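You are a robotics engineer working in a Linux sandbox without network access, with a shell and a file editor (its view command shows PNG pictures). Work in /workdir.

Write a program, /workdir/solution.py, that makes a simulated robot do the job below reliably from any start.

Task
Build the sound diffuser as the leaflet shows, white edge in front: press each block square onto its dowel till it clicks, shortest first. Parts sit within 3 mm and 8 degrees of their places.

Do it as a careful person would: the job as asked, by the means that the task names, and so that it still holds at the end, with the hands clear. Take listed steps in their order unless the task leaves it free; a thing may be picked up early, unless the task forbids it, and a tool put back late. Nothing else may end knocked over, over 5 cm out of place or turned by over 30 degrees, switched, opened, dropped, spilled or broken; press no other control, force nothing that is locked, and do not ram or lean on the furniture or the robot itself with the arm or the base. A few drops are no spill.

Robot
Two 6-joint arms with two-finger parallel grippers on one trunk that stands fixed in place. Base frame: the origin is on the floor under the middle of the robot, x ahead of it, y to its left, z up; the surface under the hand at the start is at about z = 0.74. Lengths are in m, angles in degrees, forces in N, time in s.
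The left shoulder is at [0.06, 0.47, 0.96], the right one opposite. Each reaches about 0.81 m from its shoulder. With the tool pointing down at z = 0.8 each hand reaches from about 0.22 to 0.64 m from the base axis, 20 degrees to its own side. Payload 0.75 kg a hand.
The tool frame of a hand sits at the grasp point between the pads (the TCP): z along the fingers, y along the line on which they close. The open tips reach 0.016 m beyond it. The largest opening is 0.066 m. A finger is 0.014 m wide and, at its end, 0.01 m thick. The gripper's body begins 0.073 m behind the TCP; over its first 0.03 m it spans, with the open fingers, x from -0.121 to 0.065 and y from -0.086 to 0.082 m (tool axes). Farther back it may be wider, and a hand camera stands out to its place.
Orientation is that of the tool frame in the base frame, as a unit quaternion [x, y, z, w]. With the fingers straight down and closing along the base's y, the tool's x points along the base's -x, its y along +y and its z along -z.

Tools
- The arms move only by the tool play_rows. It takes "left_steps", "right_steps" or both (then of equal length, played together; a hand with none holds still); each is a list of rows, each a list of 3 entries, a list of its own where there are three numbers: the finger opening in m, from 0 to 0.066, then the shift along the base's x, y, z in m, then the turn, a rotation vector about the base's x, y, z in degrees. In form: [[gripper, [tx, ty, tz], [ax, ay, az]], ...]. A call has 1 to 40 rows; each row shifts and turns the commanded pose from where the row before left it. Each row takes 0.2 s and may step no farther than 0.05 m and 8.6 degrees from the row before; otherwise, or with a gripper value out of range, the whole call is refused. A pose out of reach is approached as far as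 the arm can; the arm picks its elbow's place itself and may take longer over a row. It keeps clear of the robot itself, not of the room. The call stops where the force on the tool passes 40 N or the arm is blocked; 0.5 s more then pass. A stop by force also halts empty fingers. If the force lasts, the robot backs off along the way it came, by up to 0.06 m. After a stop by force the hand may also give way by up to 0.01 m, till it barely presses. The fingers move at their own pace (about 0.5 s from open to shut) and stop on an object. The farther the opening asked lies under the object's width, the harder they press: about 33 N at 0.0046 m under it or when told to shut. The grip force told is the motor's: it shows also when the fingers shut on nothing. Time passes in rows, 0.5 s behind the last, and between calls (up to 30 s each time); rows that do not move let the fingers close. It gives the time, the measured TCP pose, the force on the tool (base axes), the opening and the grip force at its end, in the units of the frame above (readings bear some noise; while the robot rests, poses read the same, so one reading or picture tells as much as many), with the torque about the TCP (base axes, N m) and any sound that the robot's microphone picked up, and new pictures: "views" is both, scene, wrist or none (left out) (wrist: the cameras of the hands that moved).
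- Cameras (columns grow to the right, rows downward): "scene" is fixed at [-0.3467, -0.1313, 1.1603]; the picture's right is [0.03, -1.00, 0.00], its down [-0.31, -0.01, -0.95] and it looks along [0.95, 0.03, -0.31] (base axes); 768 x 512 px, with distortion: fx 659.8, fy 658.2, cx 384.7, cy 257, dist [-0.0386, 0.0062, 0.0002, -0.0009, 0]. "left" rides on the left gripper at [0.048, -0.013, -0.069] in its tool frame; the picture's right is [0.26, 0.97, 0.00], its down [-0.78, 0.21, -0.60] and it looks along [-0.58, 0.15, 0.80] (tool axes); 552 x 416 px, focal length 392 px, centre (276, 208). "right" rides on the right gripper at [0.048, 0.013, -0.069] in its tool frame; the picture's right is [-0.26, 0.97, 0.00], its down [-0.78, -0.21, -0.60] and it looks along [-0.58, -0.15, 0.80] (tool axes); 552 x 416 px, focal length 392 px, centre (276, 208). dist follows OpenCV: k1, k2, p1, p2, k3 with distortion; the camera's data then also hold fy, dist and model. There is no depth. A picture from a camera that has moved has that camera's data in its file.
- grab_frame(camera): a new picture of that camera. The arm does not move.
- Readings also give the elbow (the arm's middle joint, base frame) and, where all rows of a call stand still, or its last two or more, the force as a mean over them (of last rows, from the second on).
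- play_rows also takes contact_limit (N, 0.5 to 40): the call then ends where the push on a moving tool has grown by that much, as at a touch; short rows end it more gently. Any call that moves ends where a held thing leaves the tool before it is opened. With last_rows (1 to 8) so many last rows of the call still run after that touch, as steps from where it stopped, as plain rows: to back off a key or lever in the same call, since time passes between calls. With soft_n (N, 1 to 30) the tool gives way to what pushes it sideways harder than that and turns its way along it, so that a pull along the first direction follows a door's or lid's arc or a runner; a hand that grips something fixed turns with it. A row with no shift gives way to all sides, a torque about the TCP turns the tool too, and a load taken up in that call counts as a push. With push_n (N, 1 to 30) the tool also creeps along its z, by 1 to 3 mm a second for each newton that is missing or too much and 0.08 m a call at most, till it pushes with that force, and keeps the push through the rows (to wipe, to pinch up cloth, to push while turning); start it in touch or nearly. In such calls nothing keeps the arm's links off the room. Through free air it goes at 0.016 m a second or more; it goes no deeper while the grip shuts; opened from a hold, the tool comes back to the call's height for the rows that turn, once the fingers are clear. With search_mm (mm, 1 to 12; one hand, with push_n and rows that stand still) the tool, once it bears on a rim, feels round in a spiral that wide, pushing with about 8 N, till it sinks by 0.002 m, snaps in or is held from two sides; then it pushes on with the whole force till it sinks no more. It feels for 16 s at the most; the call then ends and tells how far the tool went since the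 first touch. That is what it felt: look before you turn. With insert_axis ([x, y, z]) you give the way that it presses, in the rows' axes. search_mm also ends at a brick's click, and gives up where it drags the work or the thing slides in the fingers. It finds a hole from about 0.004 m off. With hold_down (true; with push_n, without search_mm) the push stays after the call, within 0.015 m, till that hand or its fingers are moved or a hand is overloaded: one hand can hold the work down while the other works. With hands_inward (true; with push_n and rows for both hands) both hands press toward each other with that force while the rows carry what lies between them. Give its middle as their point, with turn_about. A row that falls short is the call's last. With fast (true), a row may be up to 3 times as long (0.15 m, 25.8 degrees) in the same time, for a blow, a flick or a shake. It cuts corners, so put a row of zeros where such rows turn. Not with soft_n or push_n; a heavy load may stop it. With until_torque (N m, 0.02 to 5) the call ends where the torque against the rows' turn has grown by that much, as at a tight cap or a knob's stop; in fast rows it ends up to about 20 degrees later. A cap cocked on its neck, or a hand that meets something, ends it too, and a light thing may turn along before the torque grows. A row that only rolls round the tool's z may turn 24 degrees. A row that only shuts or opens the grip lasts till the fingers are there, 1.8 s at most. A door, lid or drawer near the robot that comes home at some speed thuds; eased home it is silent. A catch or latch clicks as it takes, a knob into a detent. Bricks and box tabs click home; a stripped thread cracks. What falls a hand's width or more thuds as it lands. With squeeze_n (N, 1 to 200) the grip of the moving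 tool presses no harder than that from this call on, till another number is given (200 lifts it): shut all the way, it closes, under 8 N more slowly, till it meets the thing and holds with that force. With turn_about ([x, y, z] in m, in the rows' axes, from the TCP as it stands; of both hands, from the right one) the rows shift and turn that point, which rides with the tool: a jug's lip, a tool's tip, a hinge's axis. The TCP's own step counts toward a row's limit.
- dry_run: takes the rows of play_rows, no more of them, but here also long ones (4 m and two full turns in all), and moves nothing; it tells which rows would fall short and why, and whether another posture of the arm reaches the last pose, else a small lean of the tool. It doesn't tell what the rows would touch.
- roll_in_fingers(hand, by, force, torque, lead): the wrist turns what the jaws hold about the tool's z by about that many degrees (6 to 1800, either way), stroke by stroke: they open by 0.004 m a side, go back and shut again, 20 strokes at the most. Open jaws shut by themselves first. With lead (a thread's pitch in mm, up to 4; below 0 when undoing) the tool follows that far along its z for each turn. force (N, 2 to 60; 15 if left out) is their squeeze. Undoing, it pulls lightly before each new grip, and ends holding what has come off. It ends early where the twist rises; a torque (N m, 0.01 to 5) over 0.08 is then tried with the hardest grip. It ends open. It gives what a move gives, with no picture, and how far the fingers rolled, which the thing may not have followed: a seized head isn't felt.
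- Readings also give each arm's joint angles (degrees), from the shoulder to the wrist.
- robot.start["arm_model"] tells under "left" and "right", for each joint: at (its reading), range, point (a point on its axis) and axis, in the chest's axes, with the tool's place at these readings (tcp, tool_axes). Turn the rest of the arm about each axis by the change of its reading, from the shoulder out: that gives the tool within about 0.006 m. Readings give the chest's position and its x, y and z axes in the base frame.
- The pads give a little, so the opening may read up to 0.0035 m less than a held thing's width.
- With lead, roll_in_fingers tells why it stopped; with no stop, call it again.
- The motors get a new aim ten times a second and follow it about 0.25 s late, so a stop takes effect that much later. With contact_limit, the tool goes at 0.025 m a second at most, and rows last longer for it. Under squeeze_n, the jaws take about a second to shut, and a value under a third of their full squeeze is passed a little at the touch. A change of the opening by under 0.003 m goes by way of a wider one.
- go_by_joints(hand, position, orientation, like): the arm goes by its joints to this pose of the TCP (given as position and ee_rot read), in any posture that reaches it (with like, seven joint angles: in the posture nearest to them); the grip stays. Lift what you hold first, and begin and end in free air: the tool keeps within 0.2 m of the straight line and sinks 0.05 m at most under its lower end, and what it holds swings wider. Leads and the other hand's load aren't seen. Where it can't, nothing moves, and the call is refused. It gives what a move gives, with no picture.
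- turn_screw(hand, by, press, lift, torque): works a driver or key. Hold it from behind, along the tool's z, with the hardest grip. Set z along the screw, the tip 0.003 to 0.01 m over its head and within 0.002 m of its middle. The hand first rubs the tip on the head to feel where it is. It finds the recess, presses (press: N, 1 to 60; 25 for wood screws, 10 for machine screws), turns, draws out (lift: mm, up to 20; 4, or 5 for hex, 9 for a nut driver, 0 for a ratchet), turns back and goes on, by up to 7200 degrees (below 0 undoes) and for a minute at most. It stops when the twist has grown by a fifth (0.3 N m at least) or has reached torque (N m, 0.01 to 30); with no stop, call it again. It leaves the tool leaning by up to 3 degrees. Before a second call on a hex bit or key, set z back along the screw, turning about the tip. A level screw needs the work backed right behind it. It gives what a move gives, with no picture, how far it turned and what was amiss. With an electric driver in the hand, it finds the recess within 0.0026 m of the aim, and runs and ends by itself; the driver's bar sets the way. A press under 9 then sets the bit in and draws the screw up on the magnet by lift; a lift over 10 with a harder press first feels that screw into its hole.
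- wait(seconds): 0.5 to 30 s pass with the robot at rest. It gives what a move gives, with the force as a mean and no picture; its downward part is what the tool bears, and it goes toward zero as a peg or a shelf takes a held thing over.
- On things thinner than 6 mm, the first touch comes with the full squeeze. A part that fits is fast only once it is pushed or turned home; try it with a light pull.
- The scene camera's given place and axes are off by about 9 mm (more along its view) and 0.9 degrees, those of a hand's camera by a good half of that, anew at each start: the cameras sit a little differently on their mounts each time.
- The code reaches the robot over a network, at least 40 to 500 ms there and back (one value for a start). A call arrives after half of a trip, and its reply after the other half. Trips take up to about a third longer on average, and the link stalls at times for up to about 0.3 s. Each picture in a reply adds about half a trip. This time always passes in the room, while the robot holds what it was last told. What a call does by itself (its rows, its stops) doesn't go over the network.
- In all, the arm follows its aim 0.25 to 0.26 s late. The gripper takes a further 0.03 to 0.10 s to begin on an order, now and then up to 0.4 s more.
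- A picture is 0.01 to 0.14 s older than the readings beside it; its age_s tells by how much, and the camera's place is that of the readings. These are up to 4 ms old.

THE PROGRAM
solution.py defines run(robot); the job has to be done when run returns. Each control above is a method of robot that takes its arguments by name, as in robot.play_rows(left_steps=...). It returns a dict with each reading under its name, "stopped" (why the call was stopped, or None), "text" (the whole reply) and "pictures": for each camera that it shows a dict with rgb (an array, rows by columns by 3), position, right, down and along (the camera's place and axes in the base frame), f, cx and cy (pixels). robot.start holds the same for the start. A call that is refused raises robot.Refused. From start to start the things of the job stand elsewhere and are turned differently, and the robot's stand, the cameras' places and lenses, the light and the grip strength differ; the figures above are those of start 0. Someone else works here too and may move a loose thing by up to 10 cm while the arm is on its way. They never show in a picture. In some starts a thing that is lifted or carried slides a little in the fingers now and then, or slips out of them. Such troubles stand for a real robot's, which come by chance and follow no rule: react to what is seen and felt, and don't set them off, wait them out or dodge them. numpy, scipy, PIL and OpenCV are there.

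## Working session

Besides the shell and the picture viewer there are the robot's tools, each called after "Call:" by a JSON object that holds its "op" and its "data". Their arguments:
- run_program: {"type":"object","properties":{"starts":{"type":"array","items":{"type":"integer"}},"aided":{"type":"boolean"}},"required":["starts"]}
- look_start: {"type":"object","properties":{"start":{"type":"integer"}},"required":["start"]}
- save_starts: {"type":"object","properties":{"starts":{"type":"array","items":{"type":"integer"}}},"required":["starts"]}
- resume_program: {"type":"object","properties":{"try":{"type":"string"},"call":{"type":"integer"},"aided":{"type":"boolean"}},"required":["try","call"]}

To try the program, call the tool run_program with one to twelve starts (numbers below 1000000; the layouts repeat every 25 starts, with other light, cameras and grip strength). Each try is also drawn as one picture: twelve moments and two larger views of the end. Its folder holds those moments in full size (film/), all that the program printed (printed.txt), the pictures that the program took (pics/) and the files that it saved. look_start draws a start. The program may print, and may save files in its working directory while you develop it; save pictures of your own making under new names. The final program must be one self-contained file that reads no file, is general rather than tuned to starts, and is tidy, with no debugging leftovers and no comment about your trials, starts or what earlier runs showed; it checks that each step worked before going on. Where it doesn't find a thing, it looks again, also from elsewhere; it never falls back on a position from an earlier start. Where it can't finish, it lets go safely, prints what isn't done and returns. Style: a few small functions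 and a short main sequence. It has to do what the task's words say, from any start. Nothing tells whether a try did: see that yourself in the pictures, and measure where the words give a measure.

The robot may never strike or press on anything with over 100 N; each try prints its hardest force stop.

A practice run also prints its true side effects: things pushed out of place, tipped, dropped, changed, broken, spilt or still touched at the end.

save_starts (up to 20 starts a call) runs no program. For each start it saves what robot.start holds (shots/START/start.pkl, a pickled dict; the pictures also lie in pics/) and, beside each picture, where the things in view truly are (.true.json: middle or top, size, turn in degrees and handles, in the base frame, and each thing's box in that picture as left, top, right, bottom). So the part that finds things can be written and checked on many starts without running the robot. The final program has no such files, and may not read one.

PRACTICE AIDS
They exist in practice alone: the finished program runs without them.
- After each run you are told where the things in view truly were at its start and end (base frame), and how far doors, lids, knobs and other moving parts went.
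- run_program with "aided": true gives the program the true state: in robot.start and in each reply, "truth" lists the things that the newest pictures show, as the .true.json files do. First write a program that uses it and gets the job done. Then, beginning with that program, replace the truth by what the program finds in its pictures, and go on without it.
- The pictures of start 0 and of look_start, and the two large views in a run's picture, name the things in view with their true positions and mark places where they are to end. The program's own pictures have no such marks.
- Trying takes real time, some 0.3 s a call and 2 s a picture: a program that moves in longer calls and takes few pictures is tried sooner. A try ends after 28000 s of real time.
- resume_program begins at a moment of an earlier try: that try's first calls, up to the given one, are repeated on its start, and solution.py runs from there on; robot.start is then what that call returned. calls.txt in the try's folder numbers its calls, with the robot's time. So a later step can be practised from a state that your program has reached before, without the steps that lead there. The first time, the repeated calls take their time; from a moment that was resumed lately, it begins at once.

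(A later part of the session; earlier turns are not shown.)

```bash
cd /workdir; cat src/e_plan.py; cat src/d_bench.py
```

```text
# Planning

LEANS = rad(np.arange(0, 61, 4))
DEPTH = 0.018  # of the fingertips below a block's top


def fingertips(height, lean, middle):
    """The hand's pose with its tips at a height, and its fingers crossing the z axis so far above that."""
    rise = 0.0175 * np.cos(lean) + 0.007 * np.sin(lean)
    return hand_pose(((middle - rise) * np.tan(lean), 0, height + rise), 0, lean)


def grasp(kind, lean):
    """The hand's pose in the frame of a block that it holds."""
    return fingertips(HEIGHT[kind] - DEPTH, lean, DEPTH / 2)


def effort(arm, ground, hand, lift, opening):
    """How awkward it is to bring the hand down to a pose from that far above; endless where it can't be done."""
    if not arm.reaches(hand) or not arm.reaches(raised(hand, lift)) or arm.has_given_up(hand):
        return np.inf
    points = apply(hand, hand_points(opening))
    if ground.headroom(points, 0.002) < 0.003:
        return np.inf
    return 0.3 * abs(arm.roll(hand)) + np.clip(1 - ground.headroom(points, 0.008) / 0.006, 0, 1)


def lean_effort(lean):
    return ((lean - rad(15)) / rad(20)) ** 2


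def ways_to_take(arm, bench, block):
    """For each lean: the least effort of taking a block, and the block's pose as the hand then faces it."""
    ground = bench.ground(block)
    return [min(((effort(arm, ground, pose @ grasp(block.kind, lean), 0.045, GAPE), pose)
                 for pose in quarters(block.pose)), key=lambda way: way[0]) for lean in LEANS]


def neighbours(bench, cell):
    """The built cells round a cell, each as the way to it in the base's frame and its height."""
    return [(np.array([other[1] - cell[1], cell[0] - other[0], 0]), HEIGHT[PLAN[other]]) for other in bench.built
            if max(abs(other[0] - cell[0]), abs(other[1] - cell[1])) == 1]


def entry_height(bench, cell):
    return max([DOWEL] + [height for _, height in neighbours(bench, cell)]) + CLEARANCE + 0.004


def ways_to_build(arm, bench, cell):
    """For each lean: the least effort of building a cell, and its seat in the base's frame as the hand faces it."""
    ground, lift = bench.ground(), entry_height(bench, cell)
    return [min(((effort(arm, ground, bench.base @ pose @ grasp(PLAN[cell], lean), lift, AJAR), pose)
                 for pose in quarters(seat(cell))), key=lambda way: way[0]) for lean in LEANS]


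def totals(*ways):
    return lean_effort(LEANS) + np.sum([[cost for cost, _ in way] for way in ways], 0)


def plan_direct(bench, cell, building):
    """The builder's best way: its effort, the block, the lean's index and the block's pose."""
    plans = [(np.inf, None, None, None)]
    for block in bench.standing(PLAN[cell]):
        taking = ways_to_take(bench.arms[0], bench, block)
        costs = totals(taking, building) + norm(block.pose[:3, 3] - bench.arms[0].shoulder)
        plans.append((costs.min(), block, costs.argmin(), taking[costs.argmin()][1]))
    return min(plans, key=lambda plan: plan[0])


def has_room(ground, block):
    corners = block.corners()
    return ground.headroom((corners + corners[:, None]).reshape(-1, 3) / 2 + (0, 0, 0.001), MARGIN + 0.006) > 0


def free_spots(bench):
    ground, marks = bench.ground(), np.linspace(-0.1, 0.1, 7)
    spots = [bench.tray @ level(x, y, TRAY_TOP - TABLE) for x in marks for y in marks]
    return [spot for spot in spots if has_room(ground, Block("short", spot))]


def edge_risk(bench, pose):
    """A block that is let go near the tray's edge may tip over it."""
    return 0.6 * (abs(apply(inv(bench.tray), pose[:3, 3])[:2]) > TRAY_HALF - SIDE).sum()


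def plan_move(bench, blocks, onward):
    """The best way for an arm to stand one of these like blocks on a free spot, given each spot's onward effort."""
    plans = [(np.inf, None)]
    spots = [(spot, onward(spot) + edge_risk(bench, spot)) for spot in free_spots(bench)]
    for arm in bench.arms:
        takings = [(block, ways_to_take(arm, bench, block)) for block in blocks]
        takings = [(block, taking) for block, taking in takings if totals(taking).min() < np.inf]
        for spot, further in sorted(spots, key=lambda spot: spot[1]):
            if takings and further < min(plan[0] for plan in plans):
                putting = ways_to_take(arm, bench, Block(blocks[0].kind, spot))
                for block, taking in takings:
                    costs = totals(taking, putting)
                    best = costs.argmin()
                    move = arm, block, taking[best][1], grasp(block.kind, LEANS[best]), putting[best][1]
                    plans.append((further + costs[best] / 2, move))
    return min(plans, key=lambda plan: plan[0])


def plan_relay(bench, kind, building):
    """The best move that brings a block of this kind to where the builder can take it."""
    def onward(spot):
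        return totals(ways_to_take(bench.arms[0], bench, Block(kind, spot)), building).min()

    return plan_move(bench, bench.standing(kind), onward)


def distance_from(wanted, pose):
    """How far a pose is from the nearest wanted one. Distance along a lying block counts less: the hand leans there."""
    return min([norm(apply(inv(other), pose[:3, 3]) * (1, 1, 0.4)) for other in wanted if other is not pose], default=1)


def plan_clearing(bench, block, wanted):
    """A move that takes a block farther away from the wanted poses."""
    def crowding(spot):
        distance = distance_from(wanted, spot)
        return 0.3 / distance if distance > distance_from(wanted, block.pose) + 0.02 else np.inf

    return plan_move(bench, [block], crowding)[1]


def plan_righting(bench, block):
    """A move that stands a lying block on its hole, or else one that lays it where and how that can be done."""
    posture, ground = lying(block.kind), bench.ground(block)
    holds = [(arm, inv(posture) @ level(along, 0, 0, turn) @ fingertips(SIDE - DEPTH, lean, DEPTH / 2))
             for arm, along, turn, lean in product(bench.arms, {0, min(0.025 - HEIGHT[block.kind] / 2, 0)},
                                                   (0, np.pi), rad([-42, -36, -30, 10, 25, 48, 54, 60]))]

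    def efforts(pose):
        return np.array([effort(arm, ground, pose @ hand, 0.045, GAPE) for arm, hand in holds])

    turns = [level(0, 0, 0, turn) for turn in rad(np.arange(0, 360, 30))]
    goals = [spot @ turn for spot in free_spots(bench) for turn in turns]
    taking = efforts(block.pose)
    standing = np.reshape([efforts(goal) + edge_risk(bench, goal) for goal in goals], (-1, len(holds)))
    costs = taking + standing
    if goals and costs.min() == np.inf:
        goals = [goal @ posture for goal in goals if has_room(ground, Block(block.kind, goal @ posture))]
        laying = np.reshape([efforts(goal) + edge_risk(bench, goal) for goal in goals], (-1, len(holds)))
        costs = taking + laying + (laying + standing.min(0)).min(1, keepdims=True)
    if costs.min(initial=np.inf) < np.inf:
        goal, hold = np.unravel_index(costs.argmin(), costs.shape)
        return holds[hold][0], block, block.pose, holds[hold][1], goals[goal]


def plan_return(arm, bench):
    """Where to put the held block back: where it came from, or on a free spot near by."""
    ground = bench.ground()
    if has_room(ground, Block(arm.load, raised(bench.vacated, 0.015))):
        return bench.vacated
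    return min([pose for spot in free_spots(bench) for pose in quarters(spot)] + [bench.vacated], key=lambda spot: (
        effort(arm, ground, spot @ inv(arm.held), 0.045, GAPE) + 10 * (spot is bench.vacated)))


def plan_tamping(arm, bench, top):
    """The least effort of pressing on a block's top with shut fingers: the spot pressed, and the hand's pose to it."""
    ground, plans = bench.ground(), []
    for x, y, turn, lean in product((0, -0.011, 0.011), (0, -0.011, 0.011), rad(np.arange(0, 360, 45)), LEANS[::2]):
        spot, hand = top @ level(x, y, 0, turn), fingertips(0, lean, 0.007 * np.sin(lean))
        cost = effort(arm, ground, raised(spot @ hand, 0.006), 0.03, 0)
        plans.append((cost + 0.2 * lean_effort(lean) + 20 * np.hypot(x, y), spot, hand))
    return min(plans, key=lambda plan: plan[0])


def plan_drawing(arm, bench):
    """The least effort of gripping a free dowel near the white edge, and the hand's pose for it."""
    ground, plans = bench.ground(), [(np.inf, None)]
    for cell, lean in product({(3, 2), (3, 1), (2, 2)} - bench.built, LEANS):
        hand = bench.base @ quarters(seat(cell))[1] @ fingertips(0.004, lean, 0.005)
        cost = effort(arm, ground, raised(hand, 0.004), 0.03, NARROW)
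        plans.append((cost + lean_effort(lean) + 3 * (cell != (3, 2)), hand))
    return min(plans, key=lambda plan: plan[0])


def remoteness(bench, cell):
    return norm(((bench.base @ seat(cell))[:3, 3] - bench.arms[0].shoulder)[:2])


def farthest_cell(bench):
    return max(set(PLAN) - bench.built, key=lambda cell: remoteness(bench, cell))


def overreach(bench):
    """How far the base's open cells lie beyond the builder's easy reach."""
    return remoteness(bench, farthest_cell(bench)) - 0.7


def next_cell(bench):
    """Shortest first, and of those the farthest, so that the hand doesn't lean over what is built."""
    return min(set(PLAN) - bench.built, key=lambda cell: (HEIGHT[PLAN[cell]], -remoteness(bench, cell)))
# Knowing the bench

CALIBRATION_VIEWS = [(0, 5, 0.24), (30, 20, 0.27), (-35, 0, 0.22), (0, -12, 0.2), (-10, 25, 0.24), (15, 10, 0.2)]
STATIONS = sorted(product((-0.15, -0.05, 0.05, 0.15, 0.26, 0.36), (-0.16, -0.08, 0.04)),
                  key=lambda station: np.hypot(station[0], station[1] + 0.09))


class Bench:
    """What is known of the work: the base with its built cells, the tray and the loose blocks."""

    def __init__(self, robot):
        self.arms, self.parked = [Arm(robot, side) for side in ("right", "left")], set()
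        self.base, self.tray, self.leaflet, self.built, self.blocks, self.vacated = None, None, [], set(), [], None
        self.surveyed, self.glimpsed, self.alarmed, self.unmended = False, [], False, 0
        self.allowance, self.leeway = 0.028, 0.046  # how far the base may lie beyond easy reach, and may be drawn

    def loose(self, without=None):
        return [block.part() for block in self.blocks if block is not without]

    def standing(self, kind):
        return [block for block in self.blocks if block.kind == kind and not block.lies()]

    def hovering(self, block):
        """How far a level block seems to be over the tray or the table under it."""
        if self.tray is None or not is_level(block.footprint()):
            return 0.0
        inset = TRAY_HALF - abs(apply(inv(self.tray), block.middle())[:2]).max()
        return block.footprint()[2, 3] - np.interp(inset, (-0.008, 0.008), (TABLE, TRAY_TOP))

    def is_real(self, block):
        """Whether a spotted block is neither a picture on the leaflet, nor a lying one taken for a standing one."""
        return not block.overlaps(*self.leaflet[0], 0) and abs(self.hovering(block)) < 0.006

    def parts(self, without=None):
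        return placed(base_parts(self.built), self.base) + self.loose(without)

    def ground(self, without=None):
        """Until the blocks are surveyed, the longest one might stand anywhere."""
        if self.base is None:
            return Ground([], TABLE + 0.2, TABLE)
        floor = TRAY_TOP if self.surveyed else TRAY_TOP + HEIGHT["long"] + 0.01
        ceiling = max([TRAY_TOP] + [block.corners()[:, 2].max() for block in self.blocks])
        return Ground(self.parts(without) + self.leaflet, without.bottom() if without else floor, ceiling)

    def missing(self):
        needed = Counter(kind for cell, kind in PLAN.items() if cell not in self.built)
        return needed - Counter(block.kind for block in self.blocks)

    def unfastened(self):
        """How many of the built blocks have come loose, by the sounds."""
        return len(self.built) - sum(arm.sounds.count("snap") - arm.sounds.count("pop") for arm in self.arms)

    def park(self, arm):
        if arm not in self.parked:
            inward = -np.sign(arm.shoulder[1])
            arm.travel(hand_pose(arm.shoulder + (0.26, 0.12 * inward, 0.1), 0.4 * inward), self.ground())
            self.parked.add(arm)

    def make_way(self, arm):
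        for other in self.arms:
            if other is not arm:
                self.park(other)
        self.parked.discard(arm)


def bearing_to(arm, point):
    return np.arctan2(*(point - arm.shoulder)[1::-1])


def look_at(arm, bench, point, bearing, lean, distance):
    """Takes a picture of a point, from farther off where that isn't clear, and leaning more where it's far away."""
    bench.make_way(arm)
    ground, outward = bench.ground(), np.sign(np.cos(bearing - bearing_to(arm, point)))
    for tilt in lean + outward * rad(np.arange(0, 21, 4)):
        for far in distance + np.arange(0, 0.15, 0.01):
            pose = hand_pose(point, bearing, tilt) @ frame(-apply(arm.mount, (0, -0.18 * far, far)))
            if ground.headroom(apply(pose, arm.outer_points()), MARGIN) > CLEARANCE:
                break
        if norm(arm.wrist(pose)) < STRETCH + 0.03:
            break
    arm.travel(pose, ground, views="wrist")
    return arm.view()


def search_views(bench):
    """The hands' pictures from where they are, then from over the whole bench."""
    yield from (arm.view() for arm in bench.arms)
    for y in (-0.15, 0, -0.3, 0.15, 0.3):
        arm, point = min(bench.arms, key=lambda arm: abs(arm.shoulder[1] - y)), np.array([0.55, y, TABLE])
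        yield look_at(arm, bench, point, bearing_to(arm, point), 0, 0.35)


def find_base(bench):
    for view in search_views(bench):
        eye, sight = view.pose[:3, 3], view.pose[:3, 2]
        middle = eye + sight * (TABLE - eye[2]) / min(sight[2], -0.5)
        for yaw in (-55, 25):
            seen = locate(view, base_parts(bench.built), level(*middle[:2], TABLE, rad(yaw)), 0.2, 40)
            if seen.quality > 0.65 and seen.count > 250:
                bench.base = level(*seen.pose[:2, 3], TABLE, heading(seen.pose))
                bench.leaflet = bench.leaflet or placed(LEAFLET_SLOPE, bench.base)
                bench.arms.sort(key=lambda arm: apply(inv(bench.base), arm.shoulder)[1])
                return
    raise Mishap("the base is not to be seen")


def calibrate(arm, bench, parts, pose, bearing, swing):
    """Measures the arm's errors by looking at a thing, whose heading may be off by the swing. Gives its pose."""
    sightings = []
    for turn, lean, distance in CALIBRATION_VIEWS:
        view = look_at(arm, bench, pose[:3, 3] + (0, 0, PLATE), bearing + rad(turn), rad(lean), distance)
        seen = locate(view, parts, pose, 0.025 if len(sightings) > 1 else 0.045, 9)
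        if seen.quality > 0.48 and seen.count > 200:
            sightings.append((arm.angles, seen._replace(pose=inv(arm.tool()) @ seen.pose)))
            pose = arm.calibrate(sightings, pose, swing)
    if len(sightings) < 3 or max(norm(gap(arm.tool(at) @ seen.pose, pose)[:3]) for at, seen in sightings) > 0.005:
        arm.errors, bench.base = np.zeros(12), None
        raise Mishap(f"the {arm.side} camera doesn't find its bearings")
    arm.calibrated = True
    return pose


def align(helper, bench):
    """Calibrates the helper on the loose blocks, and shifts its model till it sees them where the builder does.

    The rows repeat, so it takes a picture of both their ends to tell which block is which.
    """
    blocks, bearing = placed(bench.loose(), inv(bench.tray)), bearing_to(helper, bench.tray[:3, 3])
    calibrate(helper, bench, blocks, bench.tray, bearing, 0.001)
    near_end = apply(level(*bench.tray[:3, 3], bearing), (-0.08, 0, PLATE))
    seen = locate(look_at(helper, bench, near_end, bearing, 0, 0.35), blocks, bench.tray, 0.05, 3)
    if seen.quality < 0.45:
        helper.calibrated = False
        raise Mishap("the two arms don't see the same blocks")
    helper.displace(gap(bench.tray, seen.pose)[:3] * (1, 1, 0))


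def tray_under(bench):
    """The tray's pose from the rows of blocks on it. The outermost block on each side may be astray."""
    turns = [wrapped(heading(block.pose) - heading(bench.base), np.pi / 2) for block in bench.blocks]
    axes = level(0, 0, TABLE, heading(bench.base) + np.median(turns))
    places = np.sort([apply(inv(axes), block.pose[:3, 3])[:2] for block in bench.blocks], axis=0)
    return axes @ level(*(places[1] + places[-2]) / 2, 0)


def survey_points(bench):
    """Places to look at: over the tray, or over where it's thought to be, and then all round."""
    for arm, (x, y) in product([arm for arm in bench.arms if arm.calibrated], STATIONS):
        centre = bench.tray
        if centre is None:
            centre = tray_under(bench) if len(bench.blocks) > 3 else bench.base @ level(-0.26, 0.05, 0)
        point = apply(centre, (x, y, 0.03))
        if norm(point[:2]) > 0.27 and norm((point - arm.shoulder)[:2]) < 0.85:
            yield arm, point


def add_blocks(bench, view, point, views, fallen):
    """Adds the missing blocks that a picture shows, and drops those that any of the pictures refutes."""
    bench.blocks += spot_blocks(view, list(bench.missing()), point, 0.22, bench.parts(), fallen)
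    bench.blocks = [block for block in bench.blocks if bench.is_real(block)
                    and not any(refutes(view, block, bench.parts(block)) for view in views)]


def survey(bench):
    """Finds all loose blocks anew, from as many places as that takes. Those not soon found may have fallen."""
    views, unsearched, bench.surveyed, bench.blocks, bench.glimpsed = [], [], False, bench.glimpsed, []
    for arm, point in survey_points(bench):
        views.append(look_at(arm, bench, point, bearing_to(arm, point), 0, 0.31))
        unsearched.append((views[-1], point))
        for _ in range(2):
            add_blocks(bench, views[-1], point, views, False)
        while bench.tray is not None and len(views) > 3 and unsearched and bench.missing():
            add_blocks(bench, *unsearched.pop(0), views, True)
        if len(views) > 1 and not bench.missing():
            break
    if bench.tray is None:
        if len(bench.blocks) < len(PLAN) - 1:
            raise Mishap("not all blocks are to be seen")
        bench.tray = tray_under(bench)
        bench.leaflet = placed(LEAFLET_SLOPE, level(*bench.base[:3, 3], heading(bench.tray)))
    for block in bench.blocks:
        block.pose = raised(block.pose, -bench.hovering(block))
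    bench.surveyed = True


def fit_base(view, bench, others):
    return fit(view, base_parts(bench.built), bench.base, [0.004] * 3 + [0.01, 0.01, 0.03], others)


def check_base(arm, bench):
    """Checks that the base, as far as it shows past the held block, is still in its place."""
    seen = fit_base(arm.view(), bench, bench.loose() + [(BLOCK[arm.load], arm.tool() @ arm.held)])
    if seen.count > 100 and seen.quality < 0.5:
        raise Mishap("the base has been moved")


def sight_base(arm, bench, cell, lean, facing=quarters(HERE)[1]):
    """Measures the base's pose from near the posture in which a cell is to be built. Tells whether it has moved."""
    point, bearing = apply(bench.base, 0.5 * seat(cell)[:3, 3] + (0, 0, 0.025)), heading(bench.base @ facing)
    view = look_at(arm, bench, point, bearing, min(lean, rad(22)), 0.17)
    seen = fit_base(view, bench, bench.loose())
    if seen.quality < 0.6:
        seen = locate(view, base_parts(bench.built), bench.base, 0.12, 30, bench.loose())
    if seen.quality < 0.55 or seen.count < 200:
        bench.base = None
        raise Mishap("the base is not where it was")
    shift, bench.base = gap(seen.pose, bench.base), seen.pose
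    return norm(shift[:3]) > 0.012 or norm(shift[3:]) > rad(5)


def sight_block(arm, bench, block, hand):
    """Checks that nothing new stands by a loose block, and measures it from near the hand's pose for taking it."""
    middle, lean = apply(block.pose, (0, 0, 0.6 * HEIGHT[block.kind])), np.clip(-np.arcsin(hand[2, 0]), -0.4, rad(22))
    bearing, kinds = np.arctan2(-hand[0, 1], hand[1, 1]), {other.kind for other in bench.blocks}
    if not bench.alarmed:
        view = look_at(arm, bench, middle, bearing, min(lean, 0), 0.26)
        strays = spot_blocks(view, kinds, middle, 0.1, bench.parts())
        bench.alarmed = any(map(bench.is_real, strays))
        if bench.alarmed:
            raise Mishap("a block seems to have been moved")
    for turn, distance in ((0, 0.15), (0.3, 0.2)):
        view = look_at(arm, bench, middle, bearing + turn, lean, distance + HEIGHT[block.kind] * block.lies())
        if find_again(view, bench, block):
            return
    bench.glimpsed = spot_blocks(view, [block.kind], middle, 0.04, bench.parts(block), True)
    raise Mishap(f"a {block.kind} block is not where it was")


def find_again(view, bench, block):
    """Corrects a block's pose by a picture, and tells whether it's there."""
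    near, fallen = block.footprint()[:3, 3], not is_level(block.pose)
    for seen in spot_blocks(view, [block.kind], near, 0.02, bench.parts(block), fallen):
        if seen.lies() == block.lies() and bench.is_real(seen):
            block.pose = seen.turned_like(block.pose)
            return True
    return False


def find_hole(bench, block):
    """Tells which end of a lying block has the hole, by looking at the end that is easiest to see."""
    looks = [(arm, end, wrapped(np.arctan2(*end[1::-1, 2]) - bearing_to(arm, end[:3, 3])))
             for arm in bench.arms for end in (block.pose, block.reversed())]
    for arm, end, roll in sorted(looks, key=lambda look: abs(look[2]) + 5 * norm(look[1][:3, 3] - look[0].shoulder)):
        if abs(roll) < rad(110):
            block.pose, bearing = end, bearing_to(arm, end[:3, 3]) + 0.7 * roll
            view = look_at(arm, bench, end[:3, 3], bearing, rad(20), 0.18)
            if find_again(view, bench, block) and view.shows(apply(block.pose, ring(0.008, 0)), bench.parts()).all():
                block.pose = block.pose if shows_hole(view, block.pose) else block.reversed()
                return
    raise Mishap(f"the ends of a fallen {block.kind} block are not to be seen")


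def sight_load(arm, bench, least=0.0):
    """Measures how the held block sits in the fingers, and heeds a slide of more than the least."""
    view, tool, shape = arm.view(), arm.tool(), [(BLOCK[arm.load], HERE)]
    spread, fits = [0.003, 0.001, 0.003, 0.006, 0.02, 0.01], []
    for swing, across, down in product((0, -0.15, 0.15), (0, -0.006, 0.006), (0, 0.006, 0.012)):
        guess = tool @ twist([0, 0, 0.009, 0, swing, 0]) @ level(0, 0, -0.009) @ arm.held @ level(across, 0, -down)
        fits.append(fit(view, shape, guess, spread, bench.parts(), (20, 12, 8, 4, 2, 2)))
        if fits[-1].quality > 0.75:
            break
    best = max(fits, key=lambda seen: seen.quality)
    if best.quality > 0.45 and norm(gap(best.pose, tool @ arm.held)[:3]) > least:
        arm.held = inv(tool) @ best.pose
```

```bash
cd /workdir; cat dev/lg.sh; sh dev/lg.sh 034_start231 0 200 220 | head -120
```

```text
awk -F'[][ ]' -v a=$2 -v b=$3 '$2>=a && $2<=b' /workdir/runs/$1/log.txt | sed 's/true-est \[[^]]*\] //; s/  */ /g; s/ t=[0-9]*//; s/SEARCH.*first touch/SEARCH/' | grep -v "picture\|\] lower\|\] sight_\|\] close_on" | cut -c1-${4:-130}
[0] find_base 
[0] -> fit q 0.88 n 418 (601.0 -177.4 731.7 y-39.1 t3.2)
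[0] calibrate right
[2] -> fit q 0.68 n 746 (610.7 -166.0 741.2 y-39.3 t3.8)
[3] -> fit q 0.76 n 691 (614.7 -183.7 740.6 y-37.8 t1.9)
[4] -> fit q 0.87 n 539 (614.2 -182.3 738.9 y-34.7 t0.3)
[5] -> fit q 0.77 n 585 (614.7 -182.9 740.1 y-34.6 t0.2)
[6] -> fit q 0.71 n 675 (613.5 -182.4 739.3 y-34.7 t0.7)
[6] residuals [0.5 1.3 0.6 0.5 0.5]
[7] -> fit q 0.86 n 571 (614.9 -181.9 740.7 y-33.9 t0.3)
[7] residuals [0.6 1. 0.8 0.5 0.5 0.6]
[7] -> (615.4 -181.8 739.9 y-33.8 t0.0) errors [ 0. -0.1 0.2 -3.5 -0.2 -4.9]
[7] survey 
[9] -> missing {} tray (443.6 9.8 740.0 y-47.1 t0.0)
[9] calibrate left
[11] -> fit q 0.68 n 1265 (446.5 38.0 730.6 y-49.6 t5.4)
[12] -> fit q 0.72 n 1505 (440.5 15.0 738.7 y-46.5 t0.3)
[13] -> fit q 0.61 n 1381 (446.1 14.3 740.5 y-46.4 t1.3)
[14] -> fit q 0.64 n 1546 (446.3 11.3 740.6 y-47.3 t0.1)
[15] -> fit q 0.66 n 1509 (448.9 10.7 740.2 y-47.1 t0.2)
[15] residuals [0.8 1. 0.7 0.6 0.5]
[16] -> fit q 0.71 n 1360 (448.6 13.8 738.9 y-47.3 t0.2)
[16] residuals [0.8 0.8 0.7 0.8 0.6 0.8]
[16] -> (447.5 12.9 739.2 y-47.1 t0.0) errors [-0.9 0.2 -1. 4.2 -2.4 0.5]
[17] ALIGN shift [-0.7 -2. 0. ] cal [-3.9 -3.1] ['q0.73 n1321', 'q0.56 n1351', 'q0.54 n1198']
[17] make_room 
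[17] plan_clearing 
[17] plan_clearing 
[17] plan_clearing 
[17] plan_clearing 
[17] plan_clearing 
[17] plan_clearing 
[17] plan_clearing 
[17] plan_clearing 
[17] plan_clearing 
[17] plan_clearing 
[17] plan_clearing 
[17] move_block 
[17] pick left tall (399.4 109.8 749.0 y42.9 t0.0) lean 36 roll 104
[20] -> (401.4 109.4 749.8 y43.2 t0.0)
[26] put_down (584.9 4.7 749.0 y-47.1 t0.0)
[27] est [-1.8 -1.3 88.9] [-2. 2.6 0.6] F [ 5.9 -0.1 1. ]
[28] est [-0.9 -2.9 88.8] [-0.4 -0.2 -0.3] F [ 5.6 1.1 -1. ]
[29] est [-1. -0.1 68.1] [ 0.2 0.3 -0.2] F [-4. -1.1 0.4]
[30] est [ 0.6 -0.3 55.7] [ 0.1 -0.2 -0.1] F [-0.2 0.7 1.1]
[31] est [-0.1 -0. 38.1] [ 0.1 -0.1 0.1] F [0.5 0.6 0.8]
[31] -> fit q 0.93 n 235 (585.4 3.7 786.5 y-46.5 t0.7)
[31] -> held changed [ 1.2 -0.4 -0.6] [-0.1 -0.5 0.5]
[32] est [-0. -0.5 31.3] [-0.3 -0.2 0.6] F [-8.5 -1.1 1. ]
[33] est [-0.6 0.6 24.6] [ 0.2 -0.3 0.2] F [ 1.2 -0. 2.3]
[34] est [ 1.7 -0.1 22.2] [ 0.1 -0.5 0.1] F [-3.4 -1.1 1.4]
[35] est [-1.3 -0.3 11.7] [-0.2 0.3 -0.1] F [-2. -0.6 1.5]
[36] est [-2.2 -0. 4.9] [-0.3 0.5 0.1] F [-3.4 -0.8 0.9]
[37] est [2.4 2.1 4.8] [ 0.1 -0.7 0.1] F [1. 0.3 2.7]
[37] release 
[39] make_room 
[39] plan_clearing 
[39] plan_clearing 
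[39] plan_clearing 
[39] plan_clearing 
[39] plan_clearing 
[39] plan_clearing 
[39] plan_clearing 
[39] plan_clearing 
[39] plan_clearing 
[39] plan_clearing 
[39] plan_clearing 
[39] MISHAP no short block can be brought to its dowel
[39] let_go 
[43] -> fit q 0.75 n 666 (615.4 -181.7 740.0 y-33.8 t0.3)
[43] -> (615.4 -181.7 740.0 y-33.8 t0.3)
[43] survey 
[45] -> missing {} tray (443.6 9.8 740.0 y-47.1 t0.0)
[45] make_room 
[45] plan_clearing 
[45] plan_clearing 
[45] plan_clearing 
[45] plan_clearing 
[45] plan_clearing 
[45] plan_clearing 
[45] plan_clearing 
[45] plan_clearing 
[45] plan_clearing 
[45] plan_clearing 
[45] plan_clearing 
[45] MISHAP no short block can be brought to its dowel
[45] let_go 
[48] -> fit q 0.75 n 640 (615.6 -182.0 739.6 y-33.9 t0.2)
[48] -> (615.6 -182.0 739.6 y-33.9 t0.2)
[48] survey 
[50] -> missing {} tray (443.6 9.8 740.0 y-47.1 t0.0)
[50] make_room 
[50] plan_clearing 
[50] plan_clearing 
[50] plan_clearing 
[50] plan_clearing 
[50] plan_clearing 
[50] plan_clearing 
[50] plan_clearing 
[50] plan_clearing 
[50] plan_clearing 
[50] plan_clearing 
[50] plan_clearing 
[50] MISHAP no short block can be brought to its dowel
[50] let_go 
[53] -> fit q 0.75 n 636 (615.4 -181.8 739.7 y-33.8 t0.2)
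[53] -> (615.4 -181.8 739.7 y-33.8 t0.2)
[53] survey 
[55] -> missing {} tray (443.6 9.8 740.0 y-47.1 t0.0)
[55] make_room 
[55] plan_clearing 
[55] plan_clearing 
[55] plan_clearing 
[55] plan_clearing 
[55] plan_clearing 
[55] plan_clearing 
[55] plan_clearing 
[55] plan_clearing 
[55] plan_clearing 
[55] plan_clearing 
```

```bash
cd /workdir; cat src/z_debug.py; cat dev/t_plan.py; cat dev/lib.py; cat dev/x_short.py
```

```text
# ---- debugging footer (never in the final file)
import pickle as _pk, time as _tm, traceback as _tb, sys as _sys
np.set_printoptions(precision=1, suppress=True, linewidth=200)
_L = dict(calls=[], events=[], stack=[], n=0, t=0, truth=[], pics=0, bench=None)
_out = open("log.txt", "w", buffering=1)
def _say(*a):
    print(f"[{len(_L['calls'])} t={_L['t']:.0f}]", "  " * len(_L["stack"]), *a, file=_out)
def _P(p): return f"({p[0,3]*1000:.1f} {p[1,3]*1000:.1f} {p[2,3]*1000:.1f} y{np.degrees(heading(p)):.1f} t{np.degrees(np.arccos(min(1,p[2,2]))):.1f})"
def _true(name, near=None):
    T = [t for t in _L["truth"] if name in t["name"]]
    if near is not None: T.sort(key=lambda t: norm(np.array(t["centre"]) - near))
    return T[0] if T else None
_play = Arm.play
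def _logged(self, steps, **o):
    r0 = self.reply
    try:
        _play(self, steps, **o)
    finally:
        r = self.reply
        if r is not r0:
            _L["t"] = r["t"]; _L["truth"] = r.get("truth") or _L["truth"]
            if isinstance(_L["truth"], dict): _L["truth"] = _L["truth"]["things"]
            _L["calls"].append(dict(side=self.side, stack=list(_L["stack"]), tool=self.tool(), held=self.held, load=self.load, angles=self.angles, errors=self.errors, rows=len(steps), steps=np.array(steps), lag=self.lag, o=o, truth=r.get("truth"),
                                    force=self.reading("ft_force"), torque=self.reading("torque"), width=self.reading("gripper_width"), heard=r.get("heard"), t=r["t"], text=r["text"] if "search_mm" in o or r["stopped"] else None))
            if r.get("heard") or r["stopped"]: _say("HEARD", r.get("heard"), "STOPPED", r["stopped"])
            if "search_mm" in o: _say("SEARCH", [l for l in r["text"].splitlines() if not l.startswith(("left_", "right_", "chest", "truth", "t:"))][:4])
            if _L["stack"] and _L["stack"][-1] in ("lower", "back_off") and "mend" in _L["stack"]:
                _say(f"tip {(self.tool() @ self.held)[:3, 3] * 1000} F {np.array(self.reading('ft_force'))}")
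            if self.load and _L["stack"] and _L["stack"][-1] in ("lower", "press_home", "put_down", "back_off") and _L.get("goal") is not None:
                blk = self.tool() @ self.held; e = untwist(inv(_L["goal"]) @ blk); s = ""
                mid = apply(blk, (0, 0, HEIGHT[self.load] / 2)); t = _true(self.load + " block", mid); b = _true("base")
                if t: s += f" true-est {(np.array(t['centre']) - mid) @ _L['goal'][:3,:3] * 1000} tilt {t['tilt']}"
                if t and b and _L.get("facing") is not None:
                    g = level(*b["centre"][:2], TABLE, rad(b["yaw"])) @ _L["facing"]
                    s += f" TRUE mid {apply(inv(g), t['centre']) * 1000 - (0, 0, HEIGHT[self.load] * 500)} yaw {np.degrees(wrapped(rad(t['yaw']) - heading(g), np.pi/2)):.0f}"
                _say(f"est {e[:3]*1000} {np.degrees(e[3:])} F {np.array(self.reading('ft_force')) @ _L['goal'][:3,:3]}{s}")
Arm.play = _logged
_view = Arm.view
def _viewed(self):
    v = _view(self); _L["view"] = v; _L["pics"] += 1; b = _L["bench"]
    cv2.imwrite(f"v{_L['pics']:03d}.png", v.rgb[:, :, ::-1])
    _L["events"].append(dict(n=_L["pics"], call=len(_L["calls"]), side=self.side, stack=list(_L["stack"]), pose=v.pose, tool=self.tool(), angles=self.angles, shift=self.shift, leaflet=b.leaflet and b.leaflet[0][1], mount=self.mount, errors=self.errors, f=v.f, centre=v.centre, width=self.reading("gripper_width"), load=self.load, held=self.held, truth=_L["truth"],
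                             base=b.base, built=set(b.built), tray=b.tray, blocks=[(k.kind, k.pose) for k in b.blocks]))
    _say("picture", _L["pics"], self.side)
    return v
Arm.view = _viewed
_binit = Bench.__init__
def _bi(self, robot): _L["bench"] = self; _binit(self, robot)
Bench.__init__ = _bi
def _wrap(name, before=None, after=None, quiet=False):
    f = globals().get(name)
    if f is None: return
    def g(*a, **k):
        if not quiet: _say(name, before(*a, **k) if before else "")
        _L["stack"].append(name)
        try: r = f(*a, **k)
        except Mishap as m:
            if not getattr(m, "told", 0): _say("MISHAP", m); m.told = 1
            raise
        finally: _L["stack"].pop()
        if after:
            s = after(r, *a, **k)
            if s: _say(" ->", s)
        return r
    globals()[name] = g
def _terr(name, p, h):
    mid = apply(p, (0, 0, h)); t = _true(name, mid)
    return f" true-est {(np.array(t['centre']) - mid) * 1000} yaw {np.degrees(wrapped(rad(t['yaw']) - heading(p), np.pi/2)):.1f} tilt {t['tilt']}" if t else ""
def _fitted(r, *a, **k):
    if _L["stack"] and _L["stack"][-1] in ("calibrate", "sight_base", "sight_load", "find_tray", "find_base", "inspect"): return f"fit q {r.quality:.2f} n {r.count} {_P(r.pose)}"
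_wrap("fit", after=_fitted, quiet=True); _wrap("locate", after=_fitted, quiet=True)
_wrap("find_base")
_wrap("calibrate", lambda arm, *a: arm.side, lambda r, arm, *a: f"{_P(r)} errors {np.degrees(arm.errors[:6])}{_terr('base', r, .021) if arm.side == 'right' else ''}")
_wrap("survey", after=lambda r, b, *a: f"missing {dict(b.missing())} tray {None if b.tray is None else _P(b.tray)}\n" + "        " + " ".join(k.kind + "(%.0f %.0f %.0f)" % tuple(k.footprint()[:3, 3] * 1000) + ("" if is_level(k.pose) else "TILT%.0f" % np.degrees(np.arccos(k.pose[2, 2]))) for k in b.blocks))
_cal = Arm.calibrate
def _calibrated(self, sightings, target, swing):
    r = _cal(self, sightings, target, swing)
    if len(sightings) > 4: _say("residuals", np.array([norm(gap(self.tool(at) @ seen.pose, r)[:3]) for at, seen in sightings]) * 1000)
    return r
Arm.calibrate = _calibrated
_wrap("sight_base", after=lambda r, arm, b, *a: _P(b.base) + _terr("base", b.base, .021))
_wrap("sight_block", after=lambda r, arm, b, k, *a: _P(k.pose) + _terr(k.kind + " block", k.pose, HEIGHT[k.kind] / 2))
def _sl(arm, *a): _L["held0"] = arm.held; return ""
_wrap("sight_load", _sl, lambda r, arm, *a: (lambda e: f"held changed {e[:3]*1000} {np.degrees(e[3:])}")(untwist(inv(_L["held0"]) @ arm.held)))
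_wrap("pick", lambda arm, b, k, pose, hand, *a: f"{arm.side} {k.kind} {_P(pose)} lean {-np.degrees(np.arcsin((pose @ hand)[2, 0])):.0f} roll {np.degrees(arm.roll(pose @ hand)):.0f}")
def _ph(arm, b, cell, facing, *a): _L["goal"], _L["facing"] = b.base @ facing, facing; return f"{cell} {PLAN[cell]}"
_wrap("press_home", _ph)
def _pd(arm, b, spot, *a): _L["goal"], _L["facing"] = spot, None; return _P(spot)
_wrap("put_down", _pd)
for _n in ("lower", "release", "close_on", "move_block", "let_go", "mend", "back_off", "draw_base", "make_room", "find_hole", "plan_clearing"): _wrap(_n)
_wrap("plan_righting", after=lambda r, *a: "none" if r is None else f"{r[0].side} goal {_P(r[4])} lean {-np.degrees(np.arcsin((r[4] @ r[3])[2, 0])):.0f} roll {np.degrees(r[0].roll(r[4] @ r[3])):.0f}")
_wrap("shows_hole", after=lambda r, v, end: f"{r} " + str([np.median(v.colours(apply(end, ring(q, 0))), 0) for q in (0.001, 0.002, 0.003, 0.008)]))
_run = run
def run(robot):
    try: _run(robot)
    except BaseException: _tb.print_exc(file=_out); print(_tb.format_exc()[-600:])
    finally:
        _say("END cpu", round(_tm.process_time()))
        _pk.dump(dict(calls=_L["calls"], events=_L["events"]), open("log.pkl", "wb"))
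from lib import *
import lib
# offline planner check on true layouts: python dev/t_plan.py mode starts...   (mode: plain, moved, fallen)
mode=sys.argv[1];out=[];G=lib.__dict__
def lean_of(p): return -np.degrees(np.arcsin(p[2,0]))
def f_pick(arm,b,k,pose,hand): b.blocks.remove(k);arm.load=k.kind;arm.held=inv(hand);out.append(f'{arm.side[0]}{lean_of(pose@hand):.0f}')
def f_put(arm,b,spot): b.blocks.append(Block(arm.load,spot));out[-1]+='>'+('' if is_level(spot) else 'L')+'%.0f,%.0f'%tuple(apply(inv(b.tray),spot[:3,3])[:2]*100)
def f_press(arm,b,cell,facing): b.built.add(cell);out[-1]=out[-1][1:]
def f_draw(arm,b,excess):
    room=apply(inv(b.tray),b.base[:3,3])[1]+TRAY_HALF;ok=plan_drawing(arm,b)[0]<np.inf and room>.01;d=min(max(min(excess,.04),excess-.035),room)
    if ok: b.base=level(*-b.tray[:3,1]*(d-.003))@b.base@level(0,0,0,rng.normal(0,.08))
    if not ok or totals(ways_to_build(arm,b,farthest_cell(b))).min()<np.inf: b.allowance=max(b.allowance,overreach(b)+.015)
    out.append('D%.0f'%(d*1000) if ok else 'noD')
G.update(pick=f_pick,put_down=f_put,press_home=f_press,release=lambda *a:0,sight_base=lambda *a:False,draw_base=f_draw,find_hole=lambda *a:0,mend=lambda *a:0)
for s in [int(a) for a in sys.argv[2:]] or range(25):
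    rng=np.random.default_rng(s);out.clear()
    t0=time.time();b=Bench(Rb(s%25));B,bl=truth(s%25);b.base=B;b.blocks=[Block(k,p) for k,p in bl];b.tray=tray_under(b);b.surveyed=True
    for kind,n in b.missing().items():
        for x,y in product((-.1035,-.0345,.0345),(-.1035,-.0345,.0345,.1035)):
            p=b.tray@level(x,y,.009)
            if abs(y-[-.1035,-.0345,.0345,.1035][list(HEIGHT).index(kind)])<.01 and b.missing() and all(norm(k.pose[:2,3]-p[:2,3])>.03 for k in b.blocks): b.blocks.append(Block(kind,p))
    b.leaflet=placed(LEAFLET_SLOPE,level(*B[:3,3],heading(b.tray)))
    when=rng.integers(0,15) if mode in('moved','fallen') else -1;mis=0
    b.base=b.base@level(*rng.normal(0,.003,2),0,rng.normal(0,.02))
    if mode=='base':
        for _ in range(500):
            r=rng.uniform(.03,.1);a=rng.uniform(0,7);n=level(r*np.cos(a),r*np.sin(a),0)@B@level(0,0,0,rng.uniform(-.35,.35));c=apply(inv(b.tray)@n,BOARD.corners)
            if c[:,0].min()>.13 and c[:,0].max()<.41 and c[:,1].min()>-.22 and apply(inv(b.leaflet[0][1])@n,BOARD.corners)[:,1].max()<.17: b.base=n;break
        out.append('[base %.0f,%.0f %.0f]'%(*(inv(b.tray)@b.base)[:2,3]*100,np.degrees(heading(inv(b.tray)@b.base))))
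    try:
        for _ in range(60):
            if len(b.built)==15: break
            if mode!='plain' and len(b.built)==when:
                when=-1;k=min(b.standing(PLAN[next_cell(b)]),key=lambda k:norm(k.pose[:3,3]-b.arms[0].shoulder));b.blocks.remove(k);g=b.ground()
                for _ in range(300):
                    r=rng.uniform(.02,.1 if mode=='moved' else .07);a=rng.uniform(0,7);p=k.pose[:3,3]+(r*np.cos(a),r*np.sin(a),0);t=apply(inv(b.tray),p)
                    on=abs(t[:2]).max()<.125;p[2]=TRAY_TOP if on else TABLE
                    n=Block(k.kind,level(*p,rng.uniform(0,7))@(lying(k.kind) if mode=='fallen' else HERE));c=n.corners()
                    if t[1]>-.19 and (on or abs(t[:2]).max()>.15) and g.headroom((c+c[:,None]).reshape(-1,3)/2+(0,0,.01),.003)>0: k=n;break
                b.blocks.append(k);out.append('[%s %.0f,%.0f]'%(k.kind,*apply(inv(b.tray),k.middle())[:2]*100))
            try: G['build_next'](b)
            except Mishap as m:
                mis+=1;out.append('M')
                if mis>2: raise
    except Mishap as m: out.append('FAIL '+str(m))
    print(s,len(b.built),' '.join(out) if len(b.built)<15 else [o for o in out if o[0] in '[DnM']+[sum('>' in o for o in out)],'%.0fs'%(time.time()-t0),flush=True)
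import sys,glob,pickle,json,time,os
sys.path.insert(0,'/workdir/dev')
from sheet import sheet
def source(): return '\n\n'.join(open(f).read() for f in sorted(glob.glob('/workdir/src/[a-y]_*.py')))
exec(compile(source(),'all_src','exec'))
np.set_printoptions(precision=2,suppress=True,linewidth=200)
def things(s):
    th={}
    for c in ['scene','left','right']:
        for t in json.load(open(f'/workdir/shots/{s}/pics/000_{c}.true.json'))['things']: th[tuple(t['centre'])]=t
    return list(th.values())
def truth(s):
    T=things(s);b=[t for t in T if 'base' in t['name']][0]
    return level(*b['centre'][:2],TABLE,rad(b['yaw'])),[(t['name'].split()[0],level(*t['centre'][:2],TRAY_TOP,rad(t['yaw']))) for t in T if t['name'].split()[0] in HEIGHT]
class Rb:
    def __init__(s,n): s.start=pickle.load(open(f'/workdir/shots/{n}/start.pkl','rb'))
def overlay(view,items,scale=1,colors=[(255,0,255),(0,255,0),(255,255,0)]):
    im=cv2.resize(view.rgb,None,fx=scale,fy=scale,interpolation=cv2.INTER_CUBIC)
    for k,it in enumerate(items):
        parts,pose=it[:2];others=it[2] if len(it)>2 else ()
        P=apply(pose,view.edge_points(parts,pose,3)[0]);P=P[view.shows(P,others)]
        for u in view.pixels(P): im[int((u[1]+.5)*scale),int((u[0]+.5)*scale)]=colors[k%len(colors)]
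    return im
def event_view(run,e):
    v=View(dict(f=e['f'],cx=e['centre'][0]+.5,cy=e['centre'][1]+.5,rgb=cv2.imread(f"{run}/v{e['n']:03d}.png")[:,:,::-1]),e['pose']);v.mask_fingers(e['tool'],e['width']);return v
def events(pattern):
    for run in sorted(glob.glob(f'/workdir/runs/{pattern}')):
        if os.path.exists(run+'/log.pkl'):
            for e in pickle.load(open(run+'/log.pkl','rb'))['events']: yield run,e
class _Stop(Exception): pass
_next0 = build_next
def build_next(bench):
    if len(bench.built) >= 1: raise _Stop()
    _next0(bench)
_run1 = _run
def _run(robot):
    try: _run1(robot)
    except _Stop: succeeds(_L["bench"].park, _L["bench"].arms[0])
```

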